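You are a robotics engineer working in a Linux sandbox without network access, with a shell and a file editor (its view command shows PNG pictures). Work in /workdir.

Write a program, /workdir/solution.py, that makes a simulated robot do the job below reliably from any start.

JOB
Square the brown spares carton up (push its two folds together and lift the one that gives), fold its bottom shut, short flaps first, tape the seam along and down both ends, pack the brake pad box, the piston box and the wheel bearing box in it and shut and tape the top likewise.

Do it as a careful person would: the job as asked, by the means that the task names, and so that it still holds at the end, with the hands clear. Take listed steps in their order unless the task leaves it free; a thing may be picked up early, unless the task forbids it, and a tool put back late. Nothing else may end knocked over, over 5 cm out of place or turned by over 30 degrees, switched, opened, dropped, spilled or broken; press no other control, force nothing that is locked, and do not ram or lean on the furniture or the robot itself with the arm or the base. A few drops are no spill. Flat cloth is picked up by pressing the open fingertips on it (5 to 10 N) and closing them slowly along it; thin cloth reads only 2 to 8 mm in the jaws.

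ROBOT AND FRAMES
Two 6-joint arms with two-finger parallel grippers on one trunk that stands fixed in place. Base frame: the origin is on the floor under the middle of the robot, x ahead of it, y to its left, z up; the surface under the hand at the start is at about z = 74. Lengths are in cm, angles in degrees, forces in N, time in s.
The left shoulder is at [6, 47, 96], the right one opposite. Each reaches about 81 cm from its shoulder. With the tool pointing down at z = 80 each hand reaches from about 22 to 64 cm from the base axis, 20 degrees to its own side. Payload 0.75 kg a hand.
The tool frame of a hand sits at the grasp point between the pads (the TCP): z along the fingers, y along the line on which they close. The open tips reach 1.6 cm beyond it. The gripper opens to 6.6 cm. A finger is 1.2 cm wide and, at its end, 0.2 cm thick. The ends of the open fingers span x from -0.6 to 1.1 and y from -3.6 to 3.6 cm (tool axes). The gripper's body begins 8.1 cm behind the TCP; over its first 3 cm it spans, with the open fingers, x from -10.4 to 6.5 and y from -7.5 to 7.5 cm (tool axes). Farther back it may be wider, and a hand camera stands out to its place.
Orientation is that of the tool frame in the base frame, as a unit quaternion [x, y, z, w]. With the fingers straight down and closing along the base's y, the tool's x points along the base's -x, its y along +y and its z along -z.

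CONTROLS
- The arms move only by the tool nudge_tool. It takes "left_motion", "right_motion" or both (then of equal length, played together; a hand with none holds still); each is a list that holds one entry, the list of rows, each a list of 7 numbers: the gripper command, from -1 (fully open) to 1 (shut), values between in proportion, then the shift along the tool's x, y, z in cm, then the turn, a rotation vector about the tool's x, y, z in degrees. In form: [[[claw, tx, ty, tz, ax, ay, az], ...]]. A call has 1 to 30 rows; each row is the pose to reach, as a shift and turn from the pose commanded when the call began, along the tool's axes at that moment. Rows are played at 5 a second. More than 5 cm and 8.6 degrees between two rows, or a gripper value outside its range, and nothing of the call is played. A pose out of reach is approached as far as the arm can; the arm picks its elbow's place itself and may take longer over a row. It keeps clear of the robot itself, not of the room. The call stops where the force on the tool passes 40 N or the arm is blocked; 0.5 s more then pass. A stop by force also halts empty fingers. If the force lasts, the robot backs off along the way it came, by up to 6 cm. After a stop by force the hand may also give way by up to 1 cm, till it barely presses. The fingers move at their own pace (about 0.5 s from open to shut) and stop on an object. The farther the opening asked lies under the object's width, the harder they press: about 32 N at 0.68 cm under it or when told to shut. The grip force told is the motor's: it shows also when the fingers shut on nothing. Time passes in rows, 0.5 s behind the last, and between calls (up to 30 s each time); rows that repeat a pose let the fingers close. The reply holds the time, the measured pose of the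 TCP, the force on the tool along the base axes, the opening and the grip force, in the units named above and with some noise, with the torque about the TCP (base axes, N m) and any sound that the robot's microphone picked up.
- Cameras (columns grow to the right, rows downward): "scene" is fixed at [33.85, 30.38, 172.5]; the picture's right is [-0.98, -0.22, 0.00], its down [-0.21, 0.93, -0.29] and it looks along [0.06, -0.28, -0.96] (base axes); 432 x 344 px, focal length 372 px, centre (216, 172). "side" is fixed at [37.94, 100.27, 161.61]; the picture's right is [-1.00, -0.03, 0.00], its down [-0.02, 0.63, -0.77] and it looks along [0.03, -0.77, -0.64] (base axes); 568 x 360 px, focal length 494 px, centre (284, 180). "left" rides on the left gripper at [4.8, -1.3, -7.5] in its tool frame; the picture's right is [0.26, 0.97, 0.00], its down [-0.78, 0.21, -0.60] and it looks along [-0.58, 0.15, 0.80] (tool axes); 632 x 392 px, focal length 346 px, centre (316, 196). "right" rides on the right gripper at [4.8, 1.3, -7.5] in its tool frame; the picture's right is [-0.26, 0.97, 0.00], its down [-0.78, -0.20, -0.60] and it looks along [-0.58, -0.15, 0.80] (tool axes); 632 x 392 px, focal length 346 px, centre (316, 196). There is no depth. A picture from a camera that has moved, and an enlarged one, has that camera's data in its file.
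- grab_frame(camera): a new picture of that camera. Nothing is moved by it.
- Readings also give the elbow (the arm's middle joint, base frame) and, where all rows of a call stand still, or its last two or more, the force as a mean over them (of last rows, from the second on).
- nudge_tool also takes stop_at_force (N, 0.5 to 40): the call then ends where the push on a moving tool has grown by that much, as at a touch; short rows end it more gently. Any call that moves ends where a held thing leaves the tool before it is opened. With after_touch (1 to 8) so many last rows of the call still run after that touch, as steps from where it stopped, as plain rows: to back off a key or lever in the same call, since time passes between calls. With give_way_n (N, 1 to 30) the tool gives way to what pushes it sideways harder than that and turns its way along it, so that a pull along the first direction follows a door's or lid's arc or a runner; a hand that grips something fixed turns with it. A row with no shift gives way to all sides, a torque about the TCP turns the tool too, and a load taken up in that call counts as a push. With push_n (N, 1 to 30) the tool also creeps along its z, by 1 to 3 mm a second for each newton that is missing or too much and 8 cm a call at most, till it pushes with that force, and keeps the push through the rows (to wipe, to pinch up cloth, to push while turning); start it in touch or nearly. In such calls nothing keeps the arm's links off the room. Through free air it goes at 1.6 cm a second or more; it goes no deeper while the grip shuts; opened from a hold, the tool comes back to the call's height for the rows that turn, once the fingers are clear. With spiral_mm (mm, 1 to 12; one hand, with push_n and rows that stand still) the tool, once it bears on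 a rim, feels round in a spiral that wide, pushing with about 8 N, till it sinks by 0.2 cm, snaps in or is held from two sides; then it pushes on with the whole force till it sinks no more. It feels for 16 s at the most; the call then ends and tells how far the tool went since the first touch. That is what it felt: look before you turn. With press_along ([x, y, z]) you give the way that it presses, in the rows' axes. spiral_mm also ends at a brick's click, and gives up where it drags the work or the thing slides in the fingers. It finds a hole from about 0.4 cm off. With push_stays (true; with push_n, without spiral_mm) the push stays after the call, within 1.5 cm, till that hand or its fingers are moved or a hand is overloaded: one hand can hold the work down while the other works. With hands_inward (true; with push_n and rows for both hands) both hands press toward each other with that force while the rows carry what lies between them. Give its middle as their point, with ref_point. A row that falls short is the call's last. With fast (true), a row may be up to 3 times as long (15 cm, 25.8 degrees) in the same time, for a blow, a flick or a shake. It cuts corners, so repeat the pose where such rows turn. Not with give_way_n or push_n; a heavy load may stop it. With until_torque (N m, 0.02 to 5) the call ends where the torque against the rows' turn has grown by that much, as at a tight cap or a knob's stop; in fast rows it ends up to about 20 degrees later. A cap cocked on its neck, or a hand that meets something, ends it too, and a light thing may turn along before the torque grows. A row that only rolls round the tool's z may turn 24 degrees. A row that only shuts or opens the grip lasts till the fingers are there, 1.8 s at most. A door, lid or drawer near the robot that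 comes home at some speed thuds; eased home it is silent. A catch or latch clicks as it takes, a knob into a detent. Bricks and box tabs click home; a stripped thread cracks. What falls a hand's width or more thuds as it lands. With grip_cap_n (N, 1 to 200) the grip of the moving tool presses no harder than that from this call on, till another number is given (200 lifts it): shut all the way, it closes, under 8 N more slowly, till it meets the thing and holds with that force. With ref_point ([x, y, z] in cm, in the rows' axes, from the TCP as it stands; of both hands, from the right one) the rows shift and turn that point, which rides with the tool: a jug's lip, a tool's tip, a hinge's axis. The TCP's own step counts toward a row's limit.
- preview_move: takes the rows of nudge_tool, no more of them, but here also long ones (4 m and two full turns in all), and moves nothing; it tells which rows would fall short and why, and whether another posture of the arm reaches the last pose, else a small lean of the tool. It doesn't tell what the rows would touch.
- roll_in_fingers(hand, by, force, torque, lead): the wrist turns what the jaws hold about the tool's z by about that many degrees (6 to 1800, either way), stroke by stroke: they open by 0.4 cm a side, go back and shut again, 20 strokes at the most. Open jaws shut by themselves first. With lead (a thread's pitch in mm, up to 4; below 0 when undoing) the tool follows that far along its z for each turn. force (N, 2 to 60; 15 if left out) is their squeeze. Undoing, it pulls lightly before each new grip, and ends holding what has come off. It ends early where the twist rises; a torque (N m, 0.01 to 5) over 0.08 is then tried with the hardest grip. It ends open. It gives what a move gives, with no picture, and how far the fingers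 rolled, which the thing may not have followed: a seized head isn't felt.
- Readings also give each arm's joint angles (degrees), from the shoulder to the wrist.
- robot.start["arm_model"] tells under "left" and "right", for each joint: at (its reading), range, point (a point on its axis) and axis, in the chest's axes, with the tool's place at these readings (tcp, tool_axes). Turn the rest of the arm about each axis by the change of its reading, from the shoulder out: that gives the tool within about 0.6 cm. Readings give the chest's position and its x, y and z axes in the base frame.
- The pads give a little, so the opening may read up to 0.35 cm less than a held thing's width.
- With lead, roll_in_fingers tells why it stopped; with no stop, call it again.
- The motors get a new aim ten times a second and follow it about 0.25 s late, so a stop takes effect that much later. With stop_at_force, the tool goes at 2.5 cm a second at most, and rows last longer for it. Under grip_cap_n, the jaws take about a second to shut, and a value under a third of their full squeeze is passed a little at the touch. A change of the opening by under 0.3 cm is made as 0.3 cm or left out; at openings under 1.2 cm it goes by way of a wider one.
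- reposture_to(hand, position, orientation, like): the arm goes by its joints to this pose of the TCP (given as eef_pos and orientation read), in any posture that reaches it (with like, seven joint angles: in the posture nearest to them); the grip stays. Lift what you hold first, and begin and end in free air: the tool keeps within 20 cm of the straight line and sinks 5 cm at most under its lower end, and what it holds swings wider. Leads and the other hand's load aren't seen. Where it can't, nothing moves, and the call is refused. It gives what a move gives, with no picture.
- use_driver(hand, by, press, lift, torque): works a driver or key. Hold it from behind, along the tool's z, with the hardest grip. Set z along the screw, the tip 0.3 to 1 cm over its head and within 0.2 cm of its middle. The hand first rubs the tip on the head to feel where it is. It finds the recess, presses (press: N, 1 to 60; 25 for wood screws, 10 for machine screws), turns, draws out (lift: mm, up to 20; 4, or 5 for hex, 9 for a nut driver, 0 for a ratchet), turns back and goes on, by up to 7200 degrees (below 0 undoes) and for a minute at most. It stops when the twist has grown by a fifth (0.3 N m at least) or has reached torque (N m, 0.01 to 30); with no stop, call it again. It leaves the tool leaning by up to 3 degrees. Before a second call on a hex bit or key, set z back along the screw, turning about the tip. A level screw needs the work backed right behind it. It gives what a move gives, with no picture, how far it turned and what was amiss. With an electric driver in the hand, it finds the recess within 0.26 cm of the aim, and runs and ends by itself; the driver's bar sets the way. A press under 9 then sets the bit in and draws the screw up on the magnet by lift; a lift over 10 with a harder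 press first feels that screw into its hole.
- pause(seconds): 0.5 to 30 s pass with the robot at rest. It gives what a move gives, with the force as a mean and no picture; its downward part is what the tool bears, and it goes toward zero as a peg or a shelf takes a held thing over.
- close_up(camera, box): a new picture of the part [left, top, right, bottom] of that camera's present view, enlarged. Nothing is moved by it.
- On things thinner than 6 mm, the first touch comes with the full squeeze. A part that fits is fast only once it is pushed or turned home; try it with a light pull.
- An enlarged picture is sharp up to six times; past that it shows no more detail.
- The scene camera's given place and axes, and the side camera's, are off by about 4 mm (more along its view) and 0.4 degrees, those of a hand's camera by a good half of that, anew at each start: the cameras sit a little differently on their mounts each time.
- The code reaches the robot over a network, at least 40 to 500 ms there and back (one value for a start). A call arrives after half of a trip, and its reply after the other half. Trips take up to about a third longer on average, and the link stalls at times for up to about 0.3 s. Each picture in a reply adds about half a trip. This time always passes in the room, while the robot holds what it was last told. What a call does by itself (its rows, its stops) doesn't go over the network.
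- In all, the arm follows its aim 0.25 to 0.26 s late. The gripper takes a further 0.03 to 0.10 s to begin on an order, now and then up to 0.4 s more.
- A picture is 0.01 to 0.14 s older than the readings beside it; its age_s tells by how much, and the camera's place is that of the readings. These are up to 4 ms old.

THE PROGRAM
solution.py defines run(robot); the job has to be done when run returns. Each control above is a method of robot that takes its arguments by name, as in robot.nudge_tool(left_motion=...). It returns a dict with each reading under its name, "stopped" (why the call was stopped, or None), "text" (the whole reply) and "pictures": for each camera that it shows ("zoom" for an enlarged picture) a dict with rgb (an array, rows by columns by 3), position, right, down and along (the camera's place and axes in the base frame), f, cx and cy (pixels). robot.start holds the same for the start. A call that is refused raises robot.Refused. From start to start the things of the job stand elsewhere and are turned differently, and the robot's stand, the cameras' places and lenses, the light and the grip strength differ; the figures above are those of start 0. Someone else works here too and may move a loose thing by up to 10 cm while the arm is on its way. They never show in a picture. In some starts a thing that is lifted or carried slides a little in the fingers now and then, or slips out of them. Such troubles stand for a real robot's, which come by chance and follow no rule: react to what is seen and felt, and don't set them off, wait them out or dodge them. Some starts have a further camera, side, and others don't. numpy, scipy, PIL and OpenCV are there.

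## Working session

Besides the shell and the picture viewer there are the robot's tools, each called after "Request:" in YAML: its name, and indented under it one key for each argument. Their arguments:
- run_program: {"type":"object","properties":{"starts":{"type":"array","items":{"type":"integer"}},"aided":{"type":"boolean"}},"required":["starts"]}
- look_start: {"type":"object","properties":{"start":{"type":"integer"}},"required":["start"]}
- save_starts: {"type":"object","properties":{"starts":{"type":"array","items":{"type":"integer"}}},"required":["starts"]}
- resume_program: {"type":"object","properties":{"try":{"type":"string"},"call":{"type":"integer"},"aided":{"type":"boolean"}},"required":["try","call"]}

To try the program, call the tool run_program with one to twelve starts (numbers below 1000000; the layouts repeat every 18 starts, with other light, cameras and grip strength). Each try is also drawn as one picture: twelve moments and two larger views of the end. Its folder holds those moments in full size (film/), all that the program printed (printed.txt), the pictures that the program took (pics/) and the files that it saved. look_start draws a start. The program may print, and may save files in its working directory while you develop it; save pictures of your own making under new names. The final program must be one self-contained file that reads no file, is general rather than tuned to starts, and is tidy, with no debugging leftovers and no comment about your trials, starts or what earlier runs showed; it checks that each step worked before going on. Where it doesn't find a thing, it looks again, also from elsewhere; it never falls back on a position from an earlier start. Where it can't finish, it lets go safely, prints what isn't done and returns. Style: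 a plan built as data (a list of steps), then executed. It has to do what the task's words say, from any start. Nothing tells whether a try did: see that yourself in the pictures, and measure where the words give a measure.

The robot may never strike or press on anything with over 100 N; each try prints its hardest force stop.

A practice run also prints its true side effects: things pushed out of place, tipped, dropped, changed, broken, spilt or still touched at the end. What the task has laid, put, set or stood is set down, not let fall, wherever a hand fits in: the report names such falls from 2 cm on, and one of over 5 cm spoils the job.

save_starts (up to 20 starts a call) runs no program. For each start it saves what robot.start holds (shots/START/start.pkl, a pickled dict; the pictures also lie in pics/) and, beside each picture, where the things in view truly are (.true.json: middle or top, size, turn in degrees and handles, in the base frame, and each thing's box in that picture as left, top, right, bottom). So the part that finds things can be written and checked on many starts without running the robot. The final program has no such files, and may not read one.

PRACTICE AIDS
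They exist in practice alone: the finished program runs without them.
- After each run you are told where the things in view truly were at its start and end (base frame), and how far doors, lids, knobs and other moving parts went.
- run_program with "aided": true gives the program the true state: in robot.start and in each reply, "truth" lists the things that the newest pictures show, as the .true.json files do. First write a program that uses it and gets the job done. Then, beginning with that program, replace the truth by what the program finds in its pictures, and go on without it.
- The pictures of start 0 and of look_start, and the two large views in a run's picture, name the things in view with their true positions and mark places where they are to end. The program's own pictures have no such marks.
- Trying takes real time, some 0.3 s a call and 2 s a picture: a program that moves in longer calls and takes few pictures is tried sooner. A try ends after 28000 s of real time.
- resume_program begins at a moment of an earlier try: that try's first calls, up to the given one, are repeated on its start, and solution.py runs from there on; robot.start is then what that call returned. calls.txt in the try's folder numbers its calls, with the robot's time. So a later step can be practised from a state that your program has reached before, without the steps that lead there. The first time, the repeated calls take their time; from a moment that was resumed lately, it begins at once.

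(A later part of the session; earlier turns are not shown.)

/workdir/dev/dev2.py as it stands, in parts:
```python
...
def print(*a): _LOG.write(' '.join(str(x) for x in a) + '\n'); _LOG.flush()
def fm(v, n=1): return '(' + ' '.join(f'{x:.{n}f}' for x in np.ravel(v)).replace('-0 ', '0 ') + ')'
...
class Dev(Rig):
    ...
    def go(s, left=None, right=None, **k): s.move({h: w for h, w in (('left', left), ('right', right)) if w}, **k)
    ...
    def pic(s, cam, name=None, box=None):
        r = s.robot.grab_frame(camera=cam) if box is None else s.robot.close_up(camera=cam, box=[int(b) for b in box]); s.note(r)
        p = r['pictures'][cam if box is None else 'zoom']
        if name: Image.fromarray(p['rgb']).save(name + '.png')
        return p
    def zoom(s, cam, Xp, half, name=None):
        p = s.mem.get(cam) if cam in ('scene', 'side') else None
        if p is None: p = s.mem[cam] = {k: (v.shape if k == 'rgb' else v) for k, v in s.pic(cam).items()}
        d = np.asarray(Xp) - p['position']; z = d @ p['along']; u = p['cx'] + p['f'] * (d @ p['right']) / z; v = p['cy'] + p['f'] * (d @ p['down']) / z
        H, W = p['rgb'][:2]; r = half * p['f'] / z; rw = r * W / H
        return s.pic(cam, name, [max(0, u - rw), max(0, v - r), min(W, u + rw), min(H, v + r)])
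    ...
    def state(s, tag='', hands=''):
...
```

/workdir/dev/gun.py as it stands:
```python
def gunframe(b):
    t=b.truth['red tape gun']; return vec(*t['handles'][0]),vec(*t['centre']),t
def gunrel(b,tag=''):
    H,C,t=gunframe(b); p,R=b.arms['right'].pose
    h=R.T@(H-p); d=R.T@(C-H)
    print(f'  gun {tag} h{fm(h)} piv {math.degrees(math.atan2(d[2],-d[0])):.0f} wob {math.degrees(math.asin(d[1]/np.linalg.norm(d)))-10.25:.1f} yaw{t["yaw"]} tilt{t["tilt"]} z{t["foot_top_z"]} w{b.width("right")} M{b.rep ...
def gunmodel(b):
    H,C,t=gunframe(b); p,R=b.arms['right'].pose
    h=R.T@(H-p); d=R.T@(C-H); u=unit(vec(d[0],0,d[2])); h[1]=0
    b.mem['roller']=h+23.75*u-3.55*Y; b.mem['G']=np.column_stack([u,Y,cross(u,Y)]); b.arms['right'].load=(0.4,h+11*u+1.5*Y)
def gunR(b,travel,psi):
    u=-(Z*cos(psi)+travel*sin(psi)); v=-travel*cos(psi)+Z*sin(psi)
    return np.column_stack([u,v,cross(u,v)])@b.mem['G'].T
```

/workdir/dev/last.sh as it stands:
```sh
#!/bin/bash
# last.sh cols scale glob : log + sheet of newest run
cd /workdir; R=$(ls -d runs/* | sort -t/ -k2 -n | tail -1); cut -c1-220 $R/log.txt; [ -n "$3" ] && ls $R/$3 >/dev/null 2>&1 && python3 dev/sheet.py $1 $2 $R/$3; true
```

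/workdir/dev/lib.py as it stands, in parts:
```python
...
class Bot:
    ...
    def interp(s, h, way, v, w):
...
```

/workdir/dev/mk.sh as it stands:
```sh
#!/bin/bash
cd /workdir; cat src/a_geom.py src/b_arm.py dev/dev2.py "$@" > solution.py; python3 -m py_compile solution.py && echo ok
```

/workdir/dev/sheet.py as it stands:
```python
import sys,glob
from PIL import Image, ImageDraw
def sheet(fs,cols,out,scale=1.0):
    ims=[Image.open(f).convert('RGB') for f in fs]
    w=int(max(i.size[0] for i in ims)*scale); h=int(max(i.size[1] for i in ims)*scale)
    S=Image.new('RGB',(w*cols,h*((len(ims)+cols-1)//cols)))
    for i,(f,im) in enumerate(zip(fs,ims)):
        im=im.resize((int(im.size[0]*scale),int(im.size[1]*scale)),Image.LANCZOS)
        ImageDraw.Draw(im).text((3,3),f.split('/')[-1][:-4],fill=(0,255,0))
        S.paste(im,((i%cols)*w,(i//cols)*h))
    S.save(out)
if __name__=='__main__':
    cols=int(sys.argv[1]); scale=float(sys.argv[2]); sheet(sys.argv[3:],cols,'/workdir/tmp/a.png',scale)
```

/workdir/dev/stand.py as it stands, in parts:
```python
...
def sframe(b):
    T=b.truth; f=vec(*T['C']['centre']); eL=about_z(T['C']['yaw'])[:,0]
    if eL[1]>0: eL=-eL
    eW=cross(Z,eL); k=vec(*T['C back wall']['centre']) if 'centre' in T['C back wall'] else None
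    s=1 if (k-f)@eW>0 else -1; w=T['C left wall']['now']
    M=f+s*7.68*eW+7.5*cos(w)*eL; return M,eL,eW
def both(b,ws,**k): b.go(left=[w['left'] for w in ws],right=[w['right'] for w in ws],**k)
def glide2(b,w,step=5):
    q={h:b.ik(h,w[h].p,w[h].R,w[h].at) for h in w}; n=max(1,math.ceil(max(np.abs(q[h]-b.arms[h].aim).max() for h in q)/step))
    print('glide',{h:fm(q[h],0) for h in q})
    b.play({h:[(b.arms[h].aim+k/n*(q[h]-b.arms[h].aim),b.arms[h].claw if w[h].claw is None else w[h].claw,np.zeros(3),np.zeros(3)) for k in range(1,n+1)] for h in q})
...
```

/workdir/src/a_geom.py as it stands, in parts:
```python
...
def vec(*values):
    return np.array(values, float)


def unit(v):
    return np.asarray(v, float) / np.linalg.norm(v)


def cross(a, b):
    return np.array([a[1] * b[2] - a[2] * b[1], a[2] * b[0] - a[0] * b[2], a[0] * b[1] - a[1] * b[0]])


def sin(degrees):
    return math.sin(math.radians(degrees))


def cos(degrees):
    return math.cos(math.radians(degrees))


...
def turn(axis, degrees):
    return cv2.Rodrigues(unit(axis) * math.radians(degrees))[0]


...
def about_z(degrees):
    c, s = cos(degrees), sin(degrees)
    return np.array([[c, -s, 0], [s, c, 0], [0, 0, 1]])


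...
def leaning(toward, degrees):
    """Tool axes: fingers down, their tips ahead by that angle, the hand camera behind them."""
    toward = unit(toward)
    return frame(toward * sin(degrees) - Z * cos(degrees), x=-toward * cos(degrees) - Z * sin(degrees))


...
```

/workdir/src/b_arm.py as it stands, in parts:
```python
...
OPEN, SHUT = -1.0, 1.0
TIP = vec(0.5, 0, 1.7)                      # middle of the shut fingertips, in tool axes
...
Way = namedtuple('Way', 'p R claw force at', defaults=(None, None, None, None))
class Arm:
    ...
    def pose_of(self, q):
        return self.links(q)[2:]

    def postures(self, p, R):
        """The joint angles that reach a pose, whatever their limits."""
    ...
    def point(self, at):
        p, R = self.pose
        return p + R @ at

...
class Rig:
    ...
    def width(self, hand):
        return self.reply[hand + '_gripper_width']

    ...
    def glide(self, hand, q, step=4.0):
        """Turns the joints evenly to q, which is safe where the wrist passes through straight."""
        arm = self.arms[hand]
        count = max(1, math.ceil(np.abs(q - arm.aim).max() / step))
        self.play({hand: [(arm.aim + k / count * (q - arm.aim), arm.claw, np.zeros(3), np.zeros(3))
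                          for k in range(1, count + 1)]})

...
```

```bash
cd /workdir && dev/last.sh 2 1 'a*.png'
```

```text
resumed 243.2 243.2
[247.7] a0 C(19.6 13.3 86.6) y-101 t89 W(89.7) b(89 89 53 81) t(0 0 1 0) |l(26.1 17.8 98.1) e(0.1 -0.2 0.1) F(1 -3 0) |r(40.8 4.8 92.9) e(1.0 -0.7 0.0) F(3 1 0)
  gun  h(0.3 0.0 2.6) piv 107 wob 0.7 yaw124.0 tilt112 z[91.5, 122.2] w2.18 M[0.16, -0.04, -0.13]
[272.6] a2 C(26.6 8.5 86.6) y-150 t90 W(91.2) b(89 89 41 79) t(0 0 0 1) |l(30.1 9.7 98.3) e(0.0 -0.2 -0.0) F(0 1 2) |r(39.1 -1.4 90.6) e(-0.2 -0.9 -2.3) F(4 4 0)
  gun  h(0.3 0.2 2.5) piv 110 wob 6.1 yaw128.0 tilt118 z[91.2, 121.2] w2.26 M[0.55, 0.02, -0.34]
[278.7] a4 C(27.6 2.2 86.6) y-160 t90 W(91.1) b(89 89 41 79) t(0 0 -1 2) |l(30.1 9.7 98.3) e(0.0 -0.2 -0.0) F(0 1 2) |r(38.4 -8.1 90.8) e(-0.3 -0.6 -2.0) F(7 6 2)
  gun  h(0.4 0.1 2.5) piv 110 wob 5.7 yaw133.0 tilt120 z[91.2, 121.8] w2.22 M[0.37, -0.06, -0.2]
```

View /workdir/tmp/a.png

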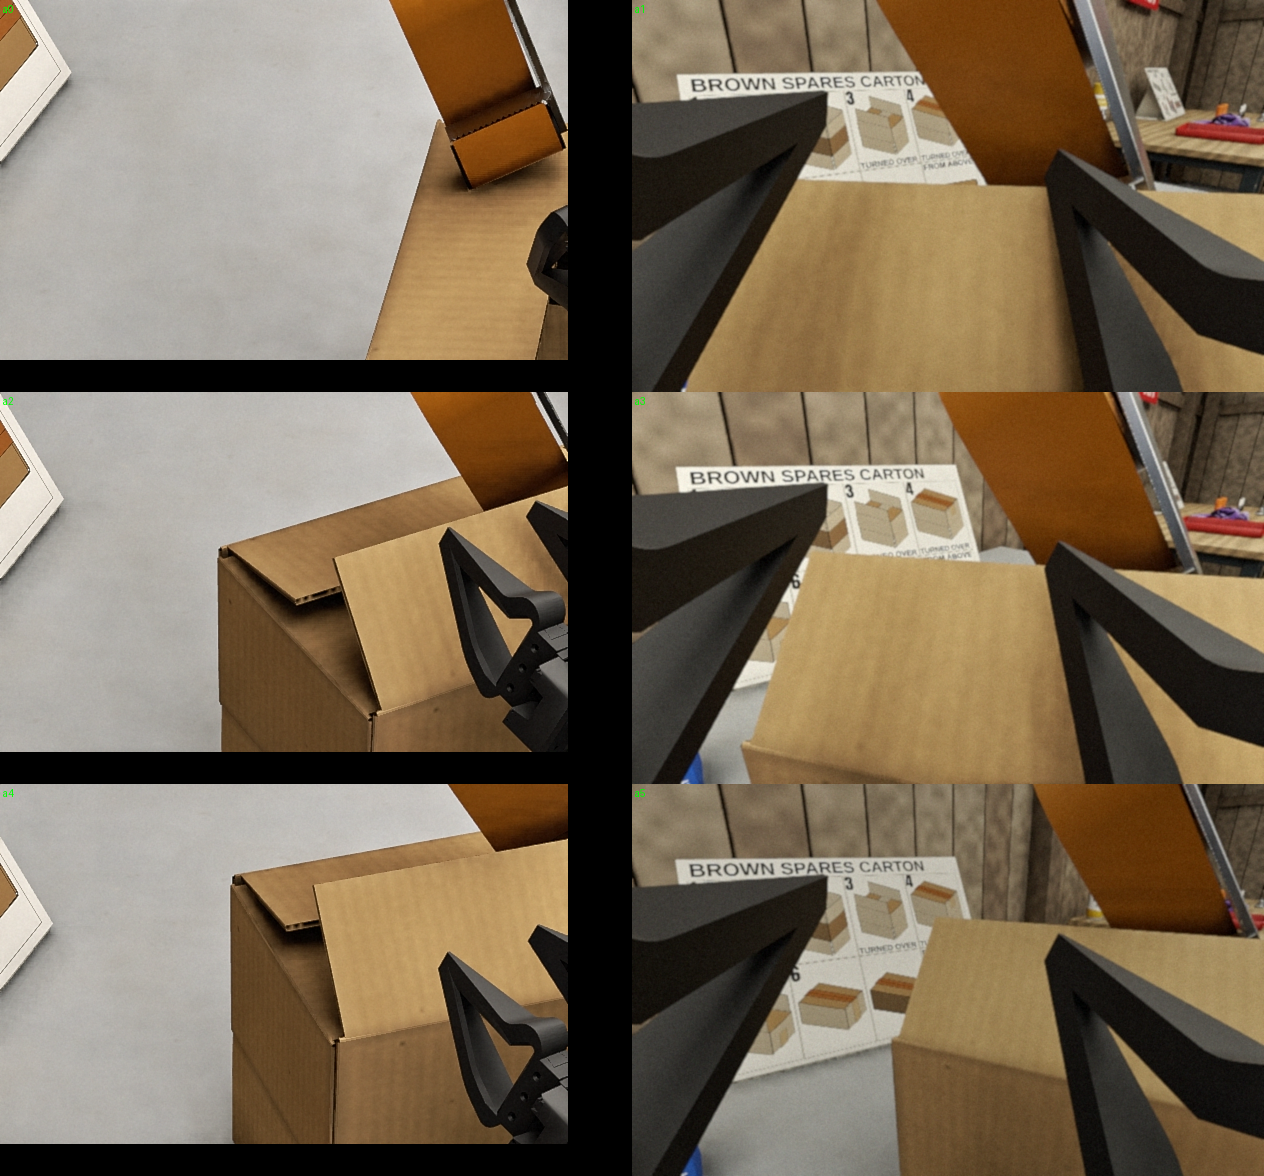

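```bash
cd /workdir
cat > dev/e37.py <<'EOF'
FROM='061_start0'
def main(b):
    b.zoom('scene',(40,-6,88),25); M,eL,eW=sframe(b); a=b.arms['right']; b.ignore.add('red tape gun'); RO=b.mem['roller']
    def look(tag,P): b.zoom('side',P,9,tag); b.state(tag,'lr'); gunrel(b)
    top=5.25; P=lambda L,z: M+L*eL+(top+z)*Z
    G=lambda p,f,**k: Way(p,gunR(b,eL,f),at=RO,**k)
    l=b.arms['left']; p,R=l.pose
    b.go(right=[G(P(-10.2,1),36,force=-8*Z)],speed=0.4,hold=2); look('a0',P(-9,0))
    b.go(left=[Way(p+1.5*Z,R),Way(p+3*Z-6*eW,R),Way(p+6*Z-14*eW,R),Way(vec(24,22,102),R)]); look('a1',P(-9,0))
    b.go(right=[G(P(-3,1),35,force=-10*Z)],speed=0.5); look('a2',P(-6,0))
    b.go(right=[G(P(4,1),30,force=-10*Z)],speed=0.5); look('a3',P(-3,0))
EOF
dev/mk.sh dev/gun.py dev/stand.py dev/e37.py
```

```text
ok
```

Request:
resume_program:
  try: "061_start0"
  call: 123
  aided: true

```text
start 0: the program ran to its end; ended at 263 s after 9 calls; force stops 0; side effects: spares gun is still touched; picture: runs/063_start0/film.png
truly, at the start (base frame, cm): brown spares carton middle [44.7, -6.8, 74.2], turned -95.0 degrees; brake pad box middle [35.7, 30.8, 75.5], turned -66.0 degrees; brown spares carton inside top [40.2, -6.5, 81.8], turned -95.0 degrees; piston box middle [56.8, 17.9, 76.6], turned -100.0 degrees; wheel bearing box middle [49.8, 30.1, 75.4], turned -20.0 degrees; brown spares carton left bottom flap middle [36.5, -3.1, 74.8], turned to 0.0 degrees (shut 90.0, open 0.0); brown spares carton front bottom flap middle [35.8, -6.1, 74.2], turned to 0.0 degrees (shut 90.0, open 0.0); brown spares carton left wall middle [44.9, -3.8, 74.8], turned to 2.0 degrees (shut 90.0, open 0.0); brown spares carton back bottom flap middle [34.5, -21.0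, 75.1], turned to 0.0 degrees (shut 90.0, open 0.0); brown spares carton back wall middle [43.3, -21.8, 75.1], turned to 178.0 degrees (shut 90.0, open 0.0); brown spares carton left top flap middle [53.4, -4.6, 74.8], turned to 0.0 degrees (shut 90.0, open 0.0); brown spares carton front top flap middle [53.5, -7.6, 74.2], turned to 0.0 degrees (shut 90.0, open 0.0); brown spares carton back top flap middle [52.2, -22.6, 75.1], turned to 0.0 degrees (shut 90.0, open 0.0); leaflet middle [71.5, -12.5, 87.3], turned -109.0 degrees
truly, at the end (base frame, cm): brown spares carton middle [25.6, -21.0, 86.6], turned -82.0 degrees; brake pad box middle [35.7, 30.8, 75.5], turned -66.0 degrees; brown spares carton inside top [33.2, -19.9, 91.1], turned -82.0 degrees; piston box middle [56.8, 17.9, 76.6], turned -100.0 degrees; wheel bearing box middle [49.8, 30.1, 75.4], turned -20.0 degrees; red tape gun middle [35.1, -10.3, 105.9], turned 132.0 degrees; brown spares carton back bottom flap middle [37.9, -19.2, 94.1], turned to 50.7 degrees (shut 90.0, open 0.0); brown spares carton front bottom flap middle [28.5, -20.5, 94.2], turned to 50.3 degrees (shut 90.0, open 0.0); brown spares carton left bottom flap middle [32.3, -13.1, 91.5], turned to 87.0 degrees (shut 90.0, open 0.0); brown spares carton right bottom flap middle [34.2, -26.7, 91.5], turned to 87.0 degrees (shut 90.0, open 0.0); brown spares carton back wall middle [40.8, -18.8, 86.6], turned to 90.1 degrees (shut 90.0, open 0.0); brown spares carton left wall middle [31.7, -9.3, 86.6], turned to 89.9 degrees (shut 90.0, open 0.0); brown spares carton right wall middle [34.8, -30.4, 86.6], turned to 89.9 degrees (shut 90.0, open 0.0); brown spares carton back top flap middle [40.8, -18.8, 77.8], turned to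 -0.1 degrees (shut 90.0, open 0.0); brown spares carton left top flap middle [31.7, -9.3, 78.2], turned to -0.0 degrees (shut 90.0, open 0.0); brown spares carton right top flap middle [34.8, -30.4, 78.2], turned to 0.0 degrees (shut 90.0, open 0.0)
truly, parts that move: brown spares carton left bottom flap turns from 90 (shut) to 0 (open) degrees: 0 at the start, 0 to 90 on the way, 87 at the end; brown spares carton front bottom flap turns from 90 (shut) to 0 (open) degrees: 0 at the start, 0 to 90.3 on the way, 50.3 at the end; brown spares carton left wall turns from 90 (shut) to 0 (open) degrees: 2 at the start, 2 to 89.9 on the way, 89.9 at the end; brown spares carton back bottom flap turns from 90 (shut) to 0 (open) degrees: 0 at the start, 0 to 90.3 on the way, 50.7 at the end; brown spares carton back wall turns from 90 (shut) to 0 (open) degrees: 178 at the start, 90.1 to 178 on the way, 90.1 at the end; brown spares carton left top flap turns from 90 (shut) to 0 (open) degrees: 0 at the start, 0 to 0 on the way, -0 at the end; brown spares carton front top flap turns from 90 (shut) to 0 (open) degrees: 0 at the start, 0 to 1.1 on the way, 1.1 at the end; brown spares carton back top flap turns from 90 (shut) to 0 (open) degrees: 0 at the start, -0.9 to 0 on the way, -0.1 at the end
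```

```bash
cd /workdir && dev/last.sh 2 1 'a*.png'
```

```text
resumed 243.2 243.2
   >> 246.7 ['heard=rip']
[246.7] a0 C(31.6 -2.8 86.6) y-95 t90 W(89.9) b(90 90 90 90) t(0 0 0 0) |l(38.9 -9.1 91.6) e(0.0 -0.1 -0.3) F(0 -1 15) |r(39.3 6.8 91.7) e(-0.7 0.1 -1.2) F(-6 -3 -5)
  gun  h(0.1 0.1 0.8) piv 77 wob 2.6 yaw85.0 tilt90 z[90.8, 122.8] w2.18 M[0.8, -0.16, 0.01]
   >> 252.0 ['heard=rip']
[252.0] a1 C(24.1 -5.4 86.6) y-97 t90 W(89.9) b(87 87 50 51) t(0 0 1 0) |l(23.9 22.0 102.0) e(-0.1 0.0 -0.0) F(2 -2 0) |r(39.9 5.7 90.8) e(0.0 -1.0 -2.0) F(-2 -2 -4)
  gun  h(0.1 0.1 1.2) piv 103 wob 0.3 yaw125.0 tilt111 z[90.2, 122.2] w2.18 M[-0.17, -0.18, -0.09]
[256.8] a2 C(25.5 -13.7 86.6) y-89 t90 W(89.9) b(87 87 50 51) t(0 0 1 0) |l(23.9 22.0 101.9) e(-0.1 0.0 -0.1) F(1 -2 1) |r(39.2 -1.6 89.6) e(-0.1 -1.1 -3.2) F(8 7 -2)
  gun  h(0.3 0.0 1.2) piv 102 wob 0.2 yaw127.0 tilt113 z[89.1, 121.1] w2.18 M[-0.33, -0.27, -0.09]
[262.2] a3 C(25.6 -21.0 86.6) y-82 t90 W(89.9) b(87 87 50 51) t(0 0 1 0) |l(23.8 22.1 101.8) e(-0.2 0.1 -0.2) F(0 -1 0) |r(38.5 -8.5 90.2) e(-0.2 -1.0 -2.6) F(8 5 -1)
  gun  h(0.3 -0.0 1.1) piv 102 wob 0.0 yaw132.0 tilt114 z[89.7, 122.1] w2.18 M[-0.1, -0.25, -0.1]
```

View /workdir/tmp/a.png

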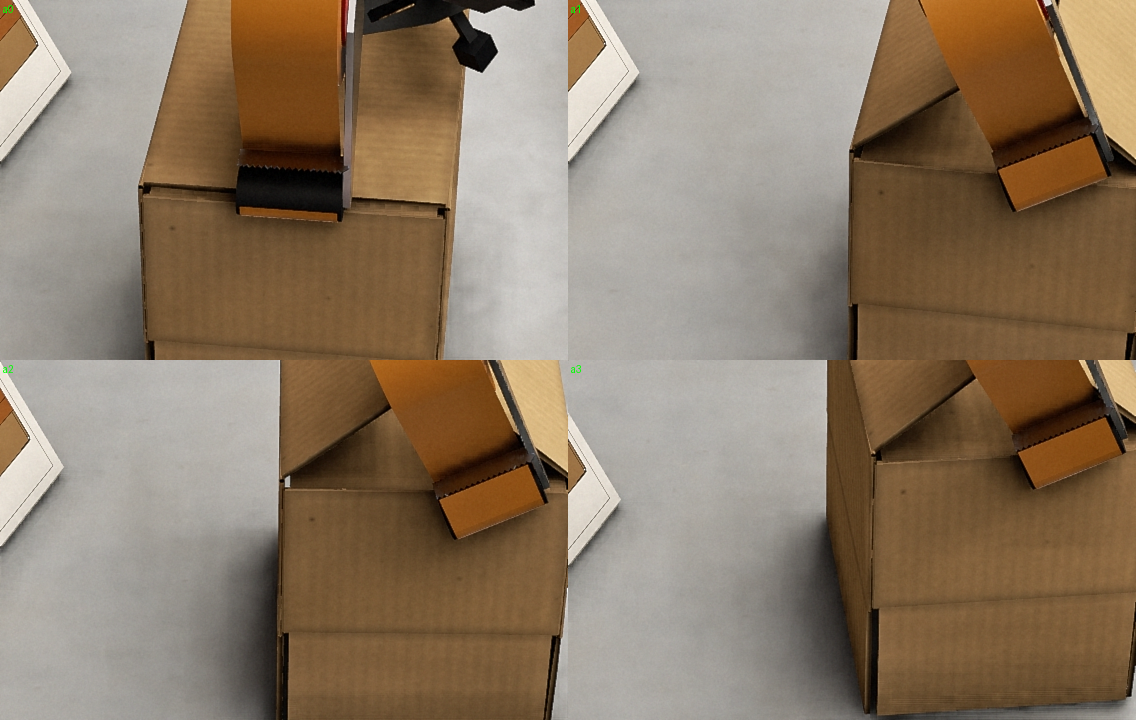

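```bash
cd /workdir
cat >> dev/gun.py <<'EOF'
def gunway(b,travel,p,psi,force=None,flex=3.7):
    R=gunR(b,travel,psi); RO=b.mem['roller']; m,c=b.arms['right'].load; w=b.mem['G'][:,2]
    F=np.zeros(3) if force is None else force
    Mw=(cross(R@RO,-F)+cross(R@c,-9.81*m*Z))@(R@w)/100; D=turn(w,float(np.clip(flex*Mw,-6,6)))
    return Way(p,R@D.T,force=F,at=D@RO)
def roller_true(b):
    H,C,t=gunframe(b); p,R=b.arms['right'].pose; d=unit(C-H); w=unit(cross(d,R[:,1])); u=turn(w,-10.25)@d; v=cross(w,u)
    return H+23.75*u-3.55*v,u,v,w
EOF
cat > dev/e38.py <<'EOF'
FROM='059_start0'
def main(b):
    b.zoom('scene',(40,-6,88),25); M,eL,eW=sframe(b); a=b.arms['right']; b.ignore.add('red tape gun')
    b.zoom('side',(42,-58,95),20); gunmodel(b); RO=b.mem['roller']
    l=b.arms['left']; p,R=l.pose_of(l.aim); at=l.at; b.go(left=[Way(p+R@at+7*eL,R,force=-9*Z+3*eL,at=at),Way(p+R@at+7*eL,R,force=-12*Z,at=at)],speed=1)
    b.zoom('scene',(40,-6,88),25); M,eL,eW=sframe(b); print(M,eL); b.state('','l')
    top=5.25; P=lambda L,z: M+L*eL+(top+z)*Z
    def look(tag,L=-11):
        b.zoom('side',P(L,-1),7,tag); b.state(tag,'lr'); r,u,v,w=roller_true(b); d=r-P(0,0); print('   roller L,W,z',fm((d@eL,d@eW,d[2]),2),'phi %.1f'%math.degrees(math.atan2(-u@eL,-u[2])),'M',b.reply['right_moment'],b.width('right'))
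    G=lambda p,f,force=None: gunway(b,eL,p,f,force)
    b.go(right=[G(vec(44,-45,86),20),G(vec(50,-25,94),45),G(vec(51,-5,97),55),G(vec(51,5,97),55),G(P(-15,5),50),G(P(-13.5,0),38),G(P(-12.8,-4),22)])
    look('a0')
    for f in (1.5,3,4,5,6.5):
        b.go(right=[G(P(-11.85,-4),22,f*eL)],speed=0.4,hold=3); look(f'a1_{f}')
    b.go(right=[G(P(-11.85,-2),26,5*eL)],speed=0.4); look('a2')
    b.go(right=[G(P(-11.85,-0.5),30,4*eL)],speed=0.4); look('a3')
EOF
dev/mk.sh dev/gun.py dev/stand.py dev/e38.py
```

```text
ok
```

Request:
resume_program:
  try: "059_start0"
  call: 113
  aided: true

```text
start 0: the program ran to its end; ended at 224 s after 4 calls; force stops 0; side effects: spares carton back bottom is still touched; spares carton front bottom is still touched; spares gun is still touched; picture: runs/064_start0/film.png
truly, at the start (base frame, cm): brown spares carton middle [44.7, -6.8, 74.2], turned -95.0 degrees; brake pad box middle [35.7, 30.8, 75.5], turned -66.0 degrees; brown spares carton inside top [40.2, -6.5, 81.8], turned -95.0 degrees; piston box middle [56.8, 17.9, 76.6], turned -100.0 degrees; wheel bearing box middle [49.8, 30.1, 75.4], turned -20.0 degrees; brown spares carton left bottom flap middle [36.5, -3.1, 74.8], turned to 0.0 degrees (shut 90.0, open 0.0); brown spares carton front bottom flap middle [35.8, -6.1, 74.2], turned to 0.0 degrees (shut 90.0, open 0.0); brown spares carton left wall middle [44.9, -3.8, 74.8], turned to 2.0 degrees (shut 90.0, open 0.0); brown spares carton back bottom flap middle [34.5, -21.0, 75.1], turned to 0.0 degrees (shut 90.0, open 0.0); brown spares carton back wall middle [43.3, -21.8, 75.1], turned to 178.0 degrees (shut 90.0, open 0.0); brown spares carton left top flap middle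 [53.4, -4.6, 74.8], turned to 0.0 degrees (shut 90.0, open 0.0); brown spares carton front top flap middle [53.5, -7.6, 74.2], turned to 0.0 degrees (shut 90.0, open 0.0); brown spares carton back top flap middle [52.2, -22.6, 75.1], turned to 0.0 degrees (shut 90.0, open 0.0); leaflet middle [71.5, -12.5, 87.3], turned -109.0 degrees
truly, at the end (base frame, cm): brown spares carton middle [31.2, -5.4, 88.3], turned -93.0 degrees; brake pad box middle [35.7, 30.8, 75.5], turned -66.0 degrees; brown spares carton inside top [38.8, -6.6, 92.8], turned -93.0 degrees; piston box middle [56.8, 17.9, 76.6], turned -100.0 degrees; wheel bearing box middle [49.8, 30.1, 75.4], turned -20.0 degrees; brown spares carton right bottom flap middle [38.5, -13.6, 91.6], turned to 90.0 degrees (shut 90.0, open 0.0); brown spares carton front bottom flap middle [34.8, -6.7, 94.1], turned to 78.6 degrees (shut 90.0, open 0.0); brown spares carton back bottom flap middle [42.6, -7.3, 93.3], turned to 90.3 degrees (shut 90.0, open 0.0); red tape gun middle [41.2, -58.3, 96.9], turned -1.0 degrees; brown spares carton back wall middle [46.5, -6.6, 88.3], turned to 91.5 degrees (shut 90.0, open 0.0); brown spares carton left bottom flap middle [39.0, -0.1, 94.2], turned to 90.0 degrees (shut 90.0, open 0.0); brown spares carton front top flap middle [31.3, -3.7, 79.6], turned to -0.2 degrees (shut 90.0, open 0.0); brown spares carton back top flap middle [46.6, -4.9, 79.6], turned to 0.5 degrees (shut 90.0, open 0.0); brown spares carton left wall middle [39.4, 4.5, 90.4], turned to 88.5 degrees (shut 90.0, open 0.0); brown spares carton left top flap middle [39.5, 6.1, 82.0], turned to 0.0 degrees (shut 90.0, open 0.0); leaflet middle [71.5, -12.5, 87.3], turned -109.0 degrees
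truly, parts that move: brown spares carton left bottom flap turns from 90 (shut) to 0 (open) degrees: 0 at the start, 0 to 90 on the way, 90 at the end; brown spares carton front bottom flap turns from 90 (shut) to 0 (open) degrees: 0 at the start, 0 to 90.3 on the way, 78.6 at the end; brown spares carton left wall turns from 90 (shut) to 0 (open) degrees: 2 at the start, 2 to 89.9 on the way, 88.5 at the end; brown spares carton back bottom flap turns from 90 (shut) to 0 (open) degrees: 0 at the start, 0 to 90.3 on the way, 90.3 at the end; brown spares carton back wall turns from 90 (shut) to 0 (open) degrees: 178 at the start, 90.1 to 178 on the way, 91.5 at the end; brown spares carton left top flap turns from 90 (shut) to 0 (open) degrees: 0 at the start, 0 to 0 on the way, 0 at the end; brown spares carton front top flap turns from 90 (shut) to 0 (open) degrees: 0 at the start, -0.2 to 1.1 on the way, -0.2 at the end; brown spares carton back top flap turns from 90 (shut) to 0 (open) degrees: 0 at the start, -1 to 0.5 on the way, 0.5 at the end
```

```bash
cd /workdir && dev/last.sh 4 0.7 'a*.png'
```

```text
resumed 219.2 219.2
[38.86 -6.   88.3 ] [-0.05 -1.    0.  ]
[222.9]  C(31.2 -5.4 88.3) y-93 t90 W(88.5) b(90 90 79 90) t(0 0 0 0) |l(38.1 -16.2 91.8) e(-0.2 -0.2 -0.1) F(-3 6 17)
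TROUBLE the right arm cannot reach [40.  7. 92.] , line 486, 
```

View /workdir/tmp/a.png

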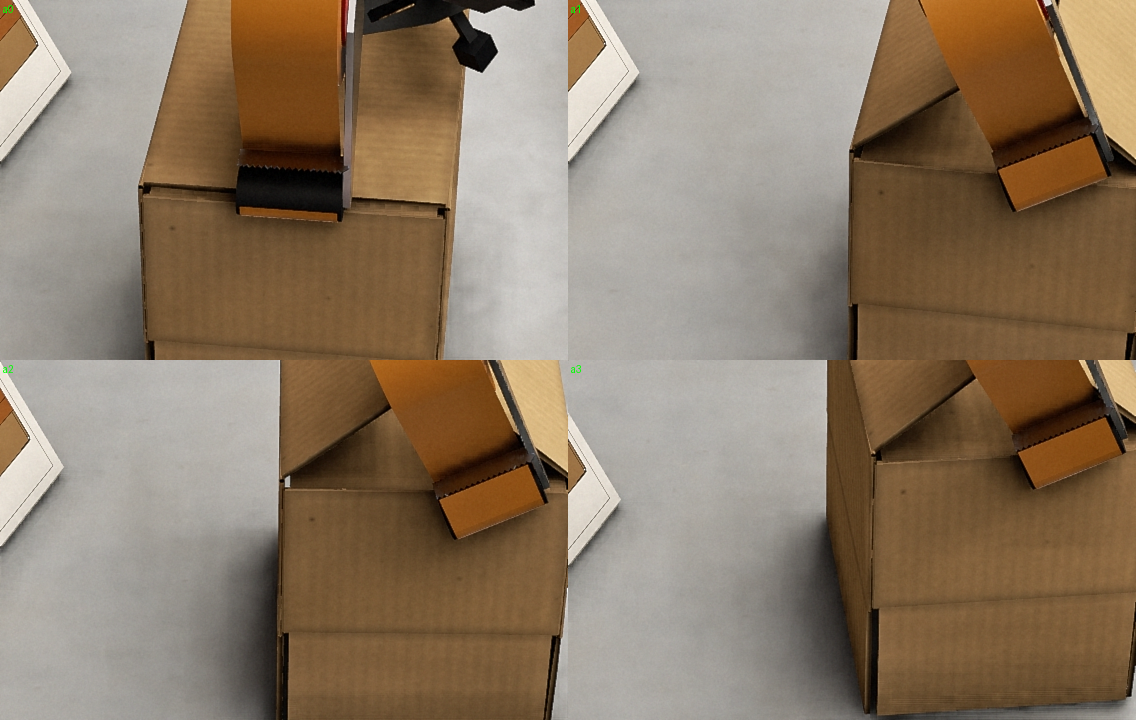

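```bash
cd /workdir; for f in e22 e23 e27 e28 e29; do echo "#### $f"; cat dev/$f.py; done; tail -4 runs/057_start0/calls.txt; cat runs/057_start0/log.txt | cut -c1-200
```

```text
#### e22
FROM='028_start0'
LEAD=vec(0,0,1.7); TRAIL=vec(1,0,1.7)
def trial(b,aA,aC,F,tag,hA=0):
    b.zoom('scene',(44,-12,75),25); c,eL,eH=b.cframe(); A=c-10.5*eL; C=c+25.5*eL; B=c+10.5*eL
    RA=leaning(eL,aA); RC=leaning(-eL,aC); zA=sin(aA)-0.25+hA; zC=sin(aC)-0.1
    b.go(left=[Way(A-1.5*eL+(zA+0.2)*Z,RA,SHUT,at=LEAD)],right=[Way(C+1.5*eL+(zC+0.2)*Z,RC,SHUT,at=LEAD)],speed=2)
    def both(f,dz=0,**k): b.go(left=[Way(A+zA*Z,RA,force=-f/8*Z+f*eL,at=LEAD)],right=[Way(C+(zC+dz)*Z-(15-math.sqrt(225-dz*dz))*eL,RC,force=-f*eL,at=LEAD)],**k)
    both(0,speed=0.4); b.state('contact','lr')
    for k in range(1,4): both(F*k/3,hold=1)
    b.state('push','lr')
    both(F,0.8,speed=0.2,hold=1); b.zoom('scene',c,25); b.state('lift1','lr')
    both(F,1.8,speed=0.25,hold=1); b.zoom('side',c+7*eL,16,tag); b.state('lift2','lr')
    if b.truth['C left wall']['now']>4: raise Trouble('opened')
    both(F,0,speed=0.4); both(F/2,hold=1); both(0)
    b.go(left=[Way(A-2*eL+Z,RA,at=LEAD)],right=[Way(C+2*eL+Z,RC,at=LEAD)],speed=1)
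def main(b):
    b.jump('left',vec(44,8,86),leaning(-Y,20),flip=False); b.jump('right',vec(42,-36,86),leaning(Y,15),flip=False)
    trial(b,22,15,10,'a0')
    trial(b,22,15,14,'a1')
    trial(b,22,15,17,'a2')
#### e23
FROM='036_start0'
LEAD=vec(0,0,1.7); TRAIL=vec(1,0,1.7)
def main(b):
    b.zoom('scene',(44,-12,80),25); c,eL,eH=b.cframe(); A=c-10.5*eL; B=c+10.5*eL
    def ways(th,f):
        aA=np.interp(th,[20,90],[22,40]); aC=np.interp(th,[20,90,140],[15,30,40])
        return Way(A+(sin(aA)-0.25)*Z-0.3*sin(th)*eL,leaning(eL,aA),force=-1.5*Z+f*eL,at=LEAD),Way(B+15*(cos(th)*eL+sin(th)*Z)+0.1*eL+np.interp(th,[10,60,90],[-0.35,-0.35,0])*Z,leaning(-eL,aC),force=-f*eL,at=LEAD)
    def arc(ths,fs,**k):
        w=[ways(t,f) for t,f in zip(ths,fs)]; b.go(left=[x[0] for x in w],right=[x[1] for x in w],**k)
    def look(tag): b.zoom('side',c+8*Z,18,tag); b.state(tag,'lr')
    arc([12,16,22,30,40],[10,10,9,8,6],speed=0.8); look('a040')
    arc([50,60,70,80,88],[5,4,3,2,1],speed=1.5); look('a090')
    c,eL,eH=b.cframe(); B=c+10.5*eL
    b.go(left=[Way(A-8*eL+4*Z,None,at=LEAD),Way(A-18*eL+22*Z-5*eH,None,at=LEAD)],right=[ways(88,1)[1]])
    def top(th,v=3,up=0): return Way(B+15*(cos(th)*eL+sin(th)*Z)+(0.6+up)*Z,leaning(-eL,np.interp(th,[90,150],[30,40])),force=-v*Z,at=LEAD)
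    for m in (140,165):
        b.go(right=[top(t) for t in np.linspace(95,m,6)],speed=1.5,hold=3); look(f'b{m}a')
        b.go(right=[top(t) for t in np.linspace(m,90,6)],speed=1.5); b.state('','r')
        b.go(right=[top(90,0,2)],speed=1,hold=5); look(f'b{m}b'); w=b.truth['C left wall']['now']
        if abs(w-90)>20: break
        B=b.cframe()[0]+10.5*eL
        b.go(right=[top(w,0,2),top(w)],speed=1)
#### e27
FROM='044_start0'
LEAD=vec(0,0,1.7); TRAIL=vec(1,0,1.7)
def main(b):
    b.zoom('scene',(44,-12,80),25); c,eL,eH=b.cframe(); A=c-10.5*eL; B=c+10.5*eL
    def look(tag): b.zoom('side',c+8*Z,18,tag); b.state(tag,'lr')
    L=b.arms['left'].point(LEAD); r=(B-L)@eL; print(r); Bh=L+r*eL; Bh[2]=74.35
    def low(d,f=1.5):
        u=cos(d)*eL-sin(d)*Z; return Way(Bh-r*u+0.1*Z,leaning(eL,54),force=f*u,at=LEAD)
    top=Way(B+15.15*Z,leaning(-eL,30),force=-7*Z,at=LEAD)
    b.go(left=[low(0)],right=[top])
    for m in (20,40):
        b.go(left=[low(d) for d in np.linspace(m-15,m,4)],speed=1); look(f'a{m}')
    b.go(left=[low(d,1) for d in np.linspace(35,0,8)],speed=1.5); look('b')
    b.go(left=[Way(L-4*eL+1*Z,None,at=LEAD)]); b.go(right=[Way(B+18*Z,None,at=LEAD)],speed=1,hold=3); look('c')
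    b.take(b.robot.pause(seconds=20)); look('d')
#### e28
FROM='046_start0'
LEAD=vec(0,0,1.7); TRAIL=vec(1,0,1.7)
def main(b):
    c=vec(44.5,-6.4,74); eL=about_z(-97)[:,0]; eH=cross(Z,eL); B=c+10.5*eL; b.ignore.add('piston box')
    def look(tag): b.zoom('side',c+12*Z,22,tag); b.state(tag,'lr')
    r=21.35; Bh=B+0.75*eH*0; L=b.arms['left'].point(LEAD); Bh=B+((L-B)@eH)*eH; Bh[2]=74.35
    def low(d,f=1.5):
        u=cos(d)*eL-sin(d)*Z; return Way(Bh-r*u+0.1*Z,leaning(eL,54),force=f*u,at=LEAD)
    b.go(left=[low(d) for d in (45,50,55,60)],speed=1); look('a60')
    b.go(left=[low(d,1) for d in np.linspace(55,0,12)],speed=1.5); look('b')
    b.go(left=[Way(Bh-(r+4)*eL+1*Z,None,at=LEAD)]); b.go(right=[Way(B+18*Z,None,at=LEAD)],speed=1,hold=3); look('c')
#### e29
FROM='047_start0'
LEAD=vec(0,0,1.7); TRAIL=vec(1,0,1.7)
def main(b):
    b.zoom('scene',(44,-12,80),25); c,eL,eH=b.cframe(); w=b.truth['C left wall']['now']
    b.go(left=[Way(b.arms['left'].point(LEAD)+10*Z,None,at=LEAD)],right=[Way(b.arms['right'].point(LEAD)+8*Z,None,at=LEAD)])
    H,C,t=gunframe(b)
    b.jump('right',H+vec(18,-2,16),leaning(X,25)); b.pic('right','g0')
    M=c+7.7*Z+7.5*cos(w)*eL; print('M',M,eL)
    S={'left':1,'right':-1}
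    def ways(M,eL,roll,gap,f,claw=0.0):
        o={}
        for h,s in S.items():
            R=turn(-eL,roll)@leaning(s*eL,86)
            o[h]=Way(M-s*(10.9+gap)*eL,R,claw,force=s*f*eL,at=TIP)
        return o
    def go(ws,**k): b.go(left=[w['left'] for w in ws],right=[w['right'] for w in ws],**k)
    def look(tag): b.zoom('side',M+5*Z,26,tag); b.state(tag,'lr')
    w0=ways(M+5*Z,eL,0,3,0)
    for h in S: print(h,[fm(q,0) for q in b.arms[h].postures(w0[h].p,w0[h].R)]); b.jump(h,w0[h].p,w0[h].R,at=TIP)
    go([ways(M,eL,0,2,0)]); go([ways(M,eL,0,0,0)],speed=0.7); go([ways(M,eL,0,0,6)],hold=2); look('a0')
    M1=vec(40,-6,74+12.55); e1=-Y
    go([ways(M+9*Z-3*X,eL,20,0,6)],speed=2); look('a1')
    go([ways(M1+4*Z,e1,90,0,6)],speed=2,spin=5); look('a2')
    go([ways(M1,e1,90,0,6)],speed=1); look('a3')
    go([ways(M1,e1,90,0,0),ways(M1,e1,90,3,0)],speed=1,hold=2); look('a4'); b.zoom('scene',M1,25,'a5'); b.state()
    print(b.truth['C'])
86 153.8 s nudge_tool
87 154.2 s close_up
88 157.8 s nudge_tool
89 158.2 s close_up
resumed 111.9 111.9
[39.77 -6.01 86.6 ] [-0.02 -1.    0.  ] [ 1.   -0.02  0.  ]
[126.7] a1 C(32.0 -5.7 86.6) y-91 t90 W(87.8) b(101 101 38 0) t(0 0 1 0) |l(37.5 2.2 91.0) e(0.0 -0.0 -0.2) F(-4 2 8) |r(37.3 -14.2 90.9) e(0.2 -0.1 -0.2) F(-4 -2 8)
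[129.3] a2 C(32.0 -5.7 86.6) y-91 t90 W(87.8) b(102 102 52 0) t(0 0 1 1) |l(37.4 2.2 90.8) e(0.0 0.0 -0.3) F(-4 4 9) |r(37.2 -14.2 90.8) e(0.0 -0.1 -0.4) F(-4 -1 8)
[131.9] a3 C(31.8 -5.7 86.6) y-91 t90 W(87.8) b(98 101 64 0) t(0 0 2 -1) |l(37.1 1.9 91.0) e(-0.3 -0.3 -0.2) F(1 -4 8) |r(36.9 -13.9 90.9) e(-0.2 0.2 -0.2) F(1 5 8)
[135.9] a4 C(32.5 -3.9 86.6) y-94 t90 W(87.4) b(88 80 30 0) t(0 0 1 0) |l(37.6 9.6 96.2) e(0.1 -0.0 -0.1) F(4 -3 -1) |r(37.0 -21.5 96.2) e(0.0 -0.0 -0.1) F(4 1 -2)
[143.5] b0 C(32.5 -3.9 86.6) y-94 t90 W(87.4) b(110 105 30 0) t(0 0 1 0) |l(42.9 3.0 90.8) e(-0.3 -0.2 -0.4) F(-1 -1 7) |r(42.0 -13.2 90.9) e(-0.0 -0.1 -0.3) F(1 2 8)
[149.1] b1 C(32.6 -3.9 86.6) y-94 t90 W(87.5) b(101 101 30 41) t(0 0 0 1) |l(43.1 3.1 91.0) e(-0.1 -0.1 -0.1) F(3 -3 7) |r(42.0 -13.2 90.9) e(-0.1 -0.1 -0.3) F(3 3 7)
[151.1] b2 C(32.6 -3.9 86.6) y-94 t90 W(87.5) b(101 101 30 41) t(0 0 0 1) |l(43.0 3.2 91.0) e(-0.1 -0.0 -0.2) F(1 -3 7) |r(42.0 -13.2 90.9) e(-0.1 -0.1 -0.3) F(1 2 4)
[153.8] b3 C(32.1 -3.8 86.6) y-94 t90 W(87.4) b(98 100 30 57) t(0 0 4 -3) |l(43.0 2.9 91.0) e(-0.1 -0.3 -0.1) F(4 -6 5) |r(41.9 -12.9 91.0) e(-0.1 0.2 -0.2) F(5 6 6)
[157.8] b4 C(31.6 -2.9 86.6) y-94 t90 W(89.9) b(84 84 30 28) t(0 0 1 -1) |l(43.7 10.5 96.3) e(0.0 -0.1 -0.0) F(6 -3 -2) |r(41.6 -20.5 96.3) e(0.0 -0.0 -0.1) F(5 2 0)
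```

```bash
cd /workdir && cat >> dev/stand.py <<'EOF'
def pways(M,eL,roll,gap,f,claw=0.0):
    return {h:Way(M-s*(10.9+gap)*eL,turn(-eL,roll)@leaning(s*eL,86),claw,force=s*f*eL,at=TIP) for h,s in S.items()}
def up(w,z): return w._replace(p=w.p+z*Z)
EOF
cat > dev/e39.py <<'EOF'
FROM='057_start0'
def main(b):
    b.zoom('scene',(40,-6,88),25); M,eL,eW=sframe(b); print(M,eL,eW)
    def look(tag): b.zoom('scene',M+7*Z,16,tag); b.state(tag,'lr')
    glide2(b,pways(M+10*Z,eL,90,6,0)); both(b,[pways(M,eL,90,2,0)]); both(b,[pways(M,eL,90,0,0)],speed=0.7); both(b,[pways(M,eL,90,0,6)],hold=2)
    M1=vec(40,-13,86.55); e1=about_z(-8)@-Y
    both(b,[pways(M+1.5*Z,eL,90,0,6),pways(M1+1.5*Z,e1,90,0,6),pways(M1,e1,90,0,6)],speed=1.5)
    both(b,[pways(M1,e1,90,0,0),pways(M1,e1,90,3,0),pways(M1+10*Z,e1,90,6,0)],speed=1.5); M=M1; look('a0'); M,eL,eW=sframe(b); print(M,eL)
    def on(side,L,r,th,off=0):
        i=-side*eW; n=-i*cos(th)+Z*sin(th); a=i*sin(th)+Z*cos(th)
        return M-7.68*i+5.05*Z+L*eL+r*a+(0.25+off)*n,n
    RL=leaning(eL*sin(27)+eW*cos(27),53); sg=np.sign(RL[:,1]@eL); atL=vec(0.8,sg*3.4,1.7); RR=leaning(-eL,45)
    def lw(th,f=0,off=0): p,n=on(-1,3,np.interp(th,[30,90],[6.6,6.15]),th,off); return Way(p,RL,OPEN,force=-f*n,at=atL)
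    def rw(th,f=0,off=0): p,n=on(1,7,5,th,off); return Way(p,RR,SHUT,force=-f*n,at=vec(0.8,0,1.7))
    b.go(left=[Way(b.arms['left'].point(TIP)+8*Z,None,at=TIP)],right=[Way(b.arms['right'].point(TIP)+5*Z,None,at=TIP)])
    glide2(b,{'left':up(lw(30,0,1.5),8),'right':up(rw(28,0,2),5)})
    b.go(left=[lw(30,0,1),lw(33,0.5)],right=[rw(28,0,1.5),rw(30,0.5)],speed=1.5); look('a1')
    b.go(left=[lw(38,1)]*5,right=[rw(t,f) for t,f in ((40,1.5),(52,2.5),(65,3.5),(78,4),(90,5))],speed=0.8); look('a2')
    b.go(left=[lw(t,f) for t,f in ((50,2),(63,3),(77,4),(90,5))],right=[rw(90,5)],speed=0.8); look('a3')
    w=lw(90); at=vec(0.8,0,1.7); P=w.p+RL@(at-atL)
    b.go(left=[Way(P,RL,force=-11*Z,at=at)],right=[rw(90,0),rw(90,0,3),up(rw(90,0,3),8)._replace(claw=OPEN)],speed=1.5); look('a4')
    b.go(right=[Way(vec(35,-40,100),leaning(Y,30))]); a=b.arms['right']
    ik=lambda p,R: [q for q in a.postures(p,R) if abs(q[3])<100][0]
    b.glide('right',ik(vec(32,-55,99),leaning(X,30)),5); b.pic('right')
    H,C,t=gunframe(b); g=H+vec(0.3,0,0.2); R=leaning(X,52); b.ignore.add('red tape gun')
    b.glide('right',ik(g+5*Z,R))
    b.go(right=[Way(g,R,-0.5)],speed=1.5); b.go(right=[Way(g,R,SHUT)],hold=4); b.pic('right'); gunrel(b,'grip')
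    for k,(dz,l) in enumerate([(8,45),(16,36),(23,34),(30,34)]):
        b.glide('right',ik(g+dz*Z+dz/6*X,leaning(X,l)),3)
    b.zoom('side',g+vec(8,0,15),20); gunrel(b,'up'); print(a.aim); b.pic('right','a5')
EOF
dev/mk.sh dev/gun.py dev/stand.py dev/e39.py; sed -i 's/^cd \/workdir; R=/cd \/workdir; rm -f tmp\/a.png; R=/' dev/last.sh
```

```text
ok
```

Request:
resume_program:
  try: "057_start0"
  call: 88
  aided: true

```text
start 0: the program ran to its end; ended at 238 s after 33 calls; force stops 0; side effects: spares carton back bottom is still touched; spares carton front bottom is still touched; spares gun is still touched; picture: runs/065_start0/film.png
truly, at the start (base frame, cm): brown spares carton middle [44.7, -6.8, 74.2], turned -95.0 degrees; brake pad box middle [35.7, 30.8, 75.5], turned -66.0 degrees; brown spares carton inside top [40.2, -6.5, 81.8], turned -95.0 degrees; piston box middle [56.8, 17.9, 76.6], turned -100.0 degrees; wheel bearing box middle [49.8, 30.1, 75.4], turned -20.0 degrees; brown spares carton left bottom flap middle [36.5, -3.1, 74.8], turned to 0.0 degrees (shut 90.0, open 0.0); brown spares carton front bottom flap middle [35.8, -6.1, 74.2], turned to 0.0 degrees (shut 90.0, open 0.0); brown spares carton left wall middle [44.9, -3.8, 74.8], turned to 2.0 degrees (shut 90.0, open 0.0); brown spares carton back bottom flap middle [34.5, -21.0, 75.1], turned to 0.0 degrees (shut 90.0, open 0.0); brown spares carton back wall middle [43.3, -21.8, 75.1], turned to 178.0 degrees (shut 90.0, open 0.0); brown spares carton left top flap middle [53.4, -4.6, 74.8], turned to 0.0 degrees (shut 90.0, open 0.0); brown spares carton front top flap middle [53.5, -7.6, 74.2], turned to 0.0 degrees (shut 90.0, open 0.0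); brown spares carton back top flap middle [52.2, -22.6, 75.1], turned to 0.0 degrees (shut 90.0, open 0.0); leaflet middle [71.5, -12.5, 87.3], turned -109.0 degrees
truly, at the end (base frame, cm): brown spares carton middle [31.6, -12.4, 86.6], turned -98.0 degrees; brake pad box middle [35.7, 30.8, 75.5], turned -66.0 degrees; brown spares carton inside top [39.2, -13.5, 91.1], turned -98.0 degrees; piston box middle [56.8, 17.9, 76.6], turned -100.0 degrees; wheel bearing box middle [49.8, 30.1, 75.4], turned -20.0 degrees; brown spares carton front bottom flap middle [35.4, -13.0, 91.7], turned to 90.3 degrees (shut 90.0, open 0.0); brown spares carton back bottom flap middle [43.1, -14.0, 91.7], turned to 90.3 degrees (shut 90.0, open 0.0); brown spares carton left bottom flap middle [40.2, -6.7, 91.3], turned to 90.0 degrees (shut 90.0, open 0.0); brown spares carton right bottom flap middle [38.3, -20.3, 91.3], turned to 90.0 degrees (shut 90.0, open 0.0); brown spares carton back wall middle [46.9, -14.5, 86.6], turned to 90.0 degrees (shut 90.0, open 0.0); brown spares carton left wall middle [40.7, -2.9, 86.6], turned to 90.0 degrees (shut 90.0, open 0.0); red tape gun middle [43.9, -58.3, 97.3], turned 0.0 degrees; brown spares carton right wall middle [37.8, -24.1, 86.6], turned to 90.0 degrees (shut 90.0, open 0.0); brown spares carton front top flap middle [31.7, -12.5, 77.8], turned to 1.7 degrees (shut 90.0, open 0.0); brown spares carton back top flap middle [46.9, -14.6, 77.8], turned to -1.0 degrees (shut 90.0, open 0.0); brown spares carton left top flap middle [40.7, -2.9, 78.2], turned to 0.0 degrees (shut 90.0, open 0.0)
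truly, parts that move: brown spares carton left bottom flap turns from 90 (shut) to 0 (open) degrees: 0 at the start, 0 to 90 on the way, 90 at the end; brown spares carton front bottom flap turns from 90 (shut) to 0 (open) degrees: 0 at the start, 0 to 90.3 on the way, 90.3 at the end; brown spares carton left wall turns from 90 (shut) to 0 (open) degrees: 2 at the start, 2 to 90 on the way, 90 at the end; brown spares carton back bottom flap turns from 90 (shut) to 0 (open) degrees: 0 at the start, 0 to 90.3 on the way, 90.3 at the end; brown spares carton back wall turns from 90 (shut) to 0 (open) degrees: 178 at the start, 90 to 178 on the way, 90 at the end; brown spares carton left top flap turns from 90 (shut) to 0 (open) degrees: 0 at the start, 0 to 0 on the way, 0 at the end; brown spares carton front top flap turns from 90 (shut) to 0 (open) degrees: 0 at the start, 0 to 1.8 on the way, 1.7 at the end; brown spares carton back top flap turns from 90 (shut) to 0 (open) degrees: 0 at the start, -1.3 to 0 on the way, -1 at the end
```

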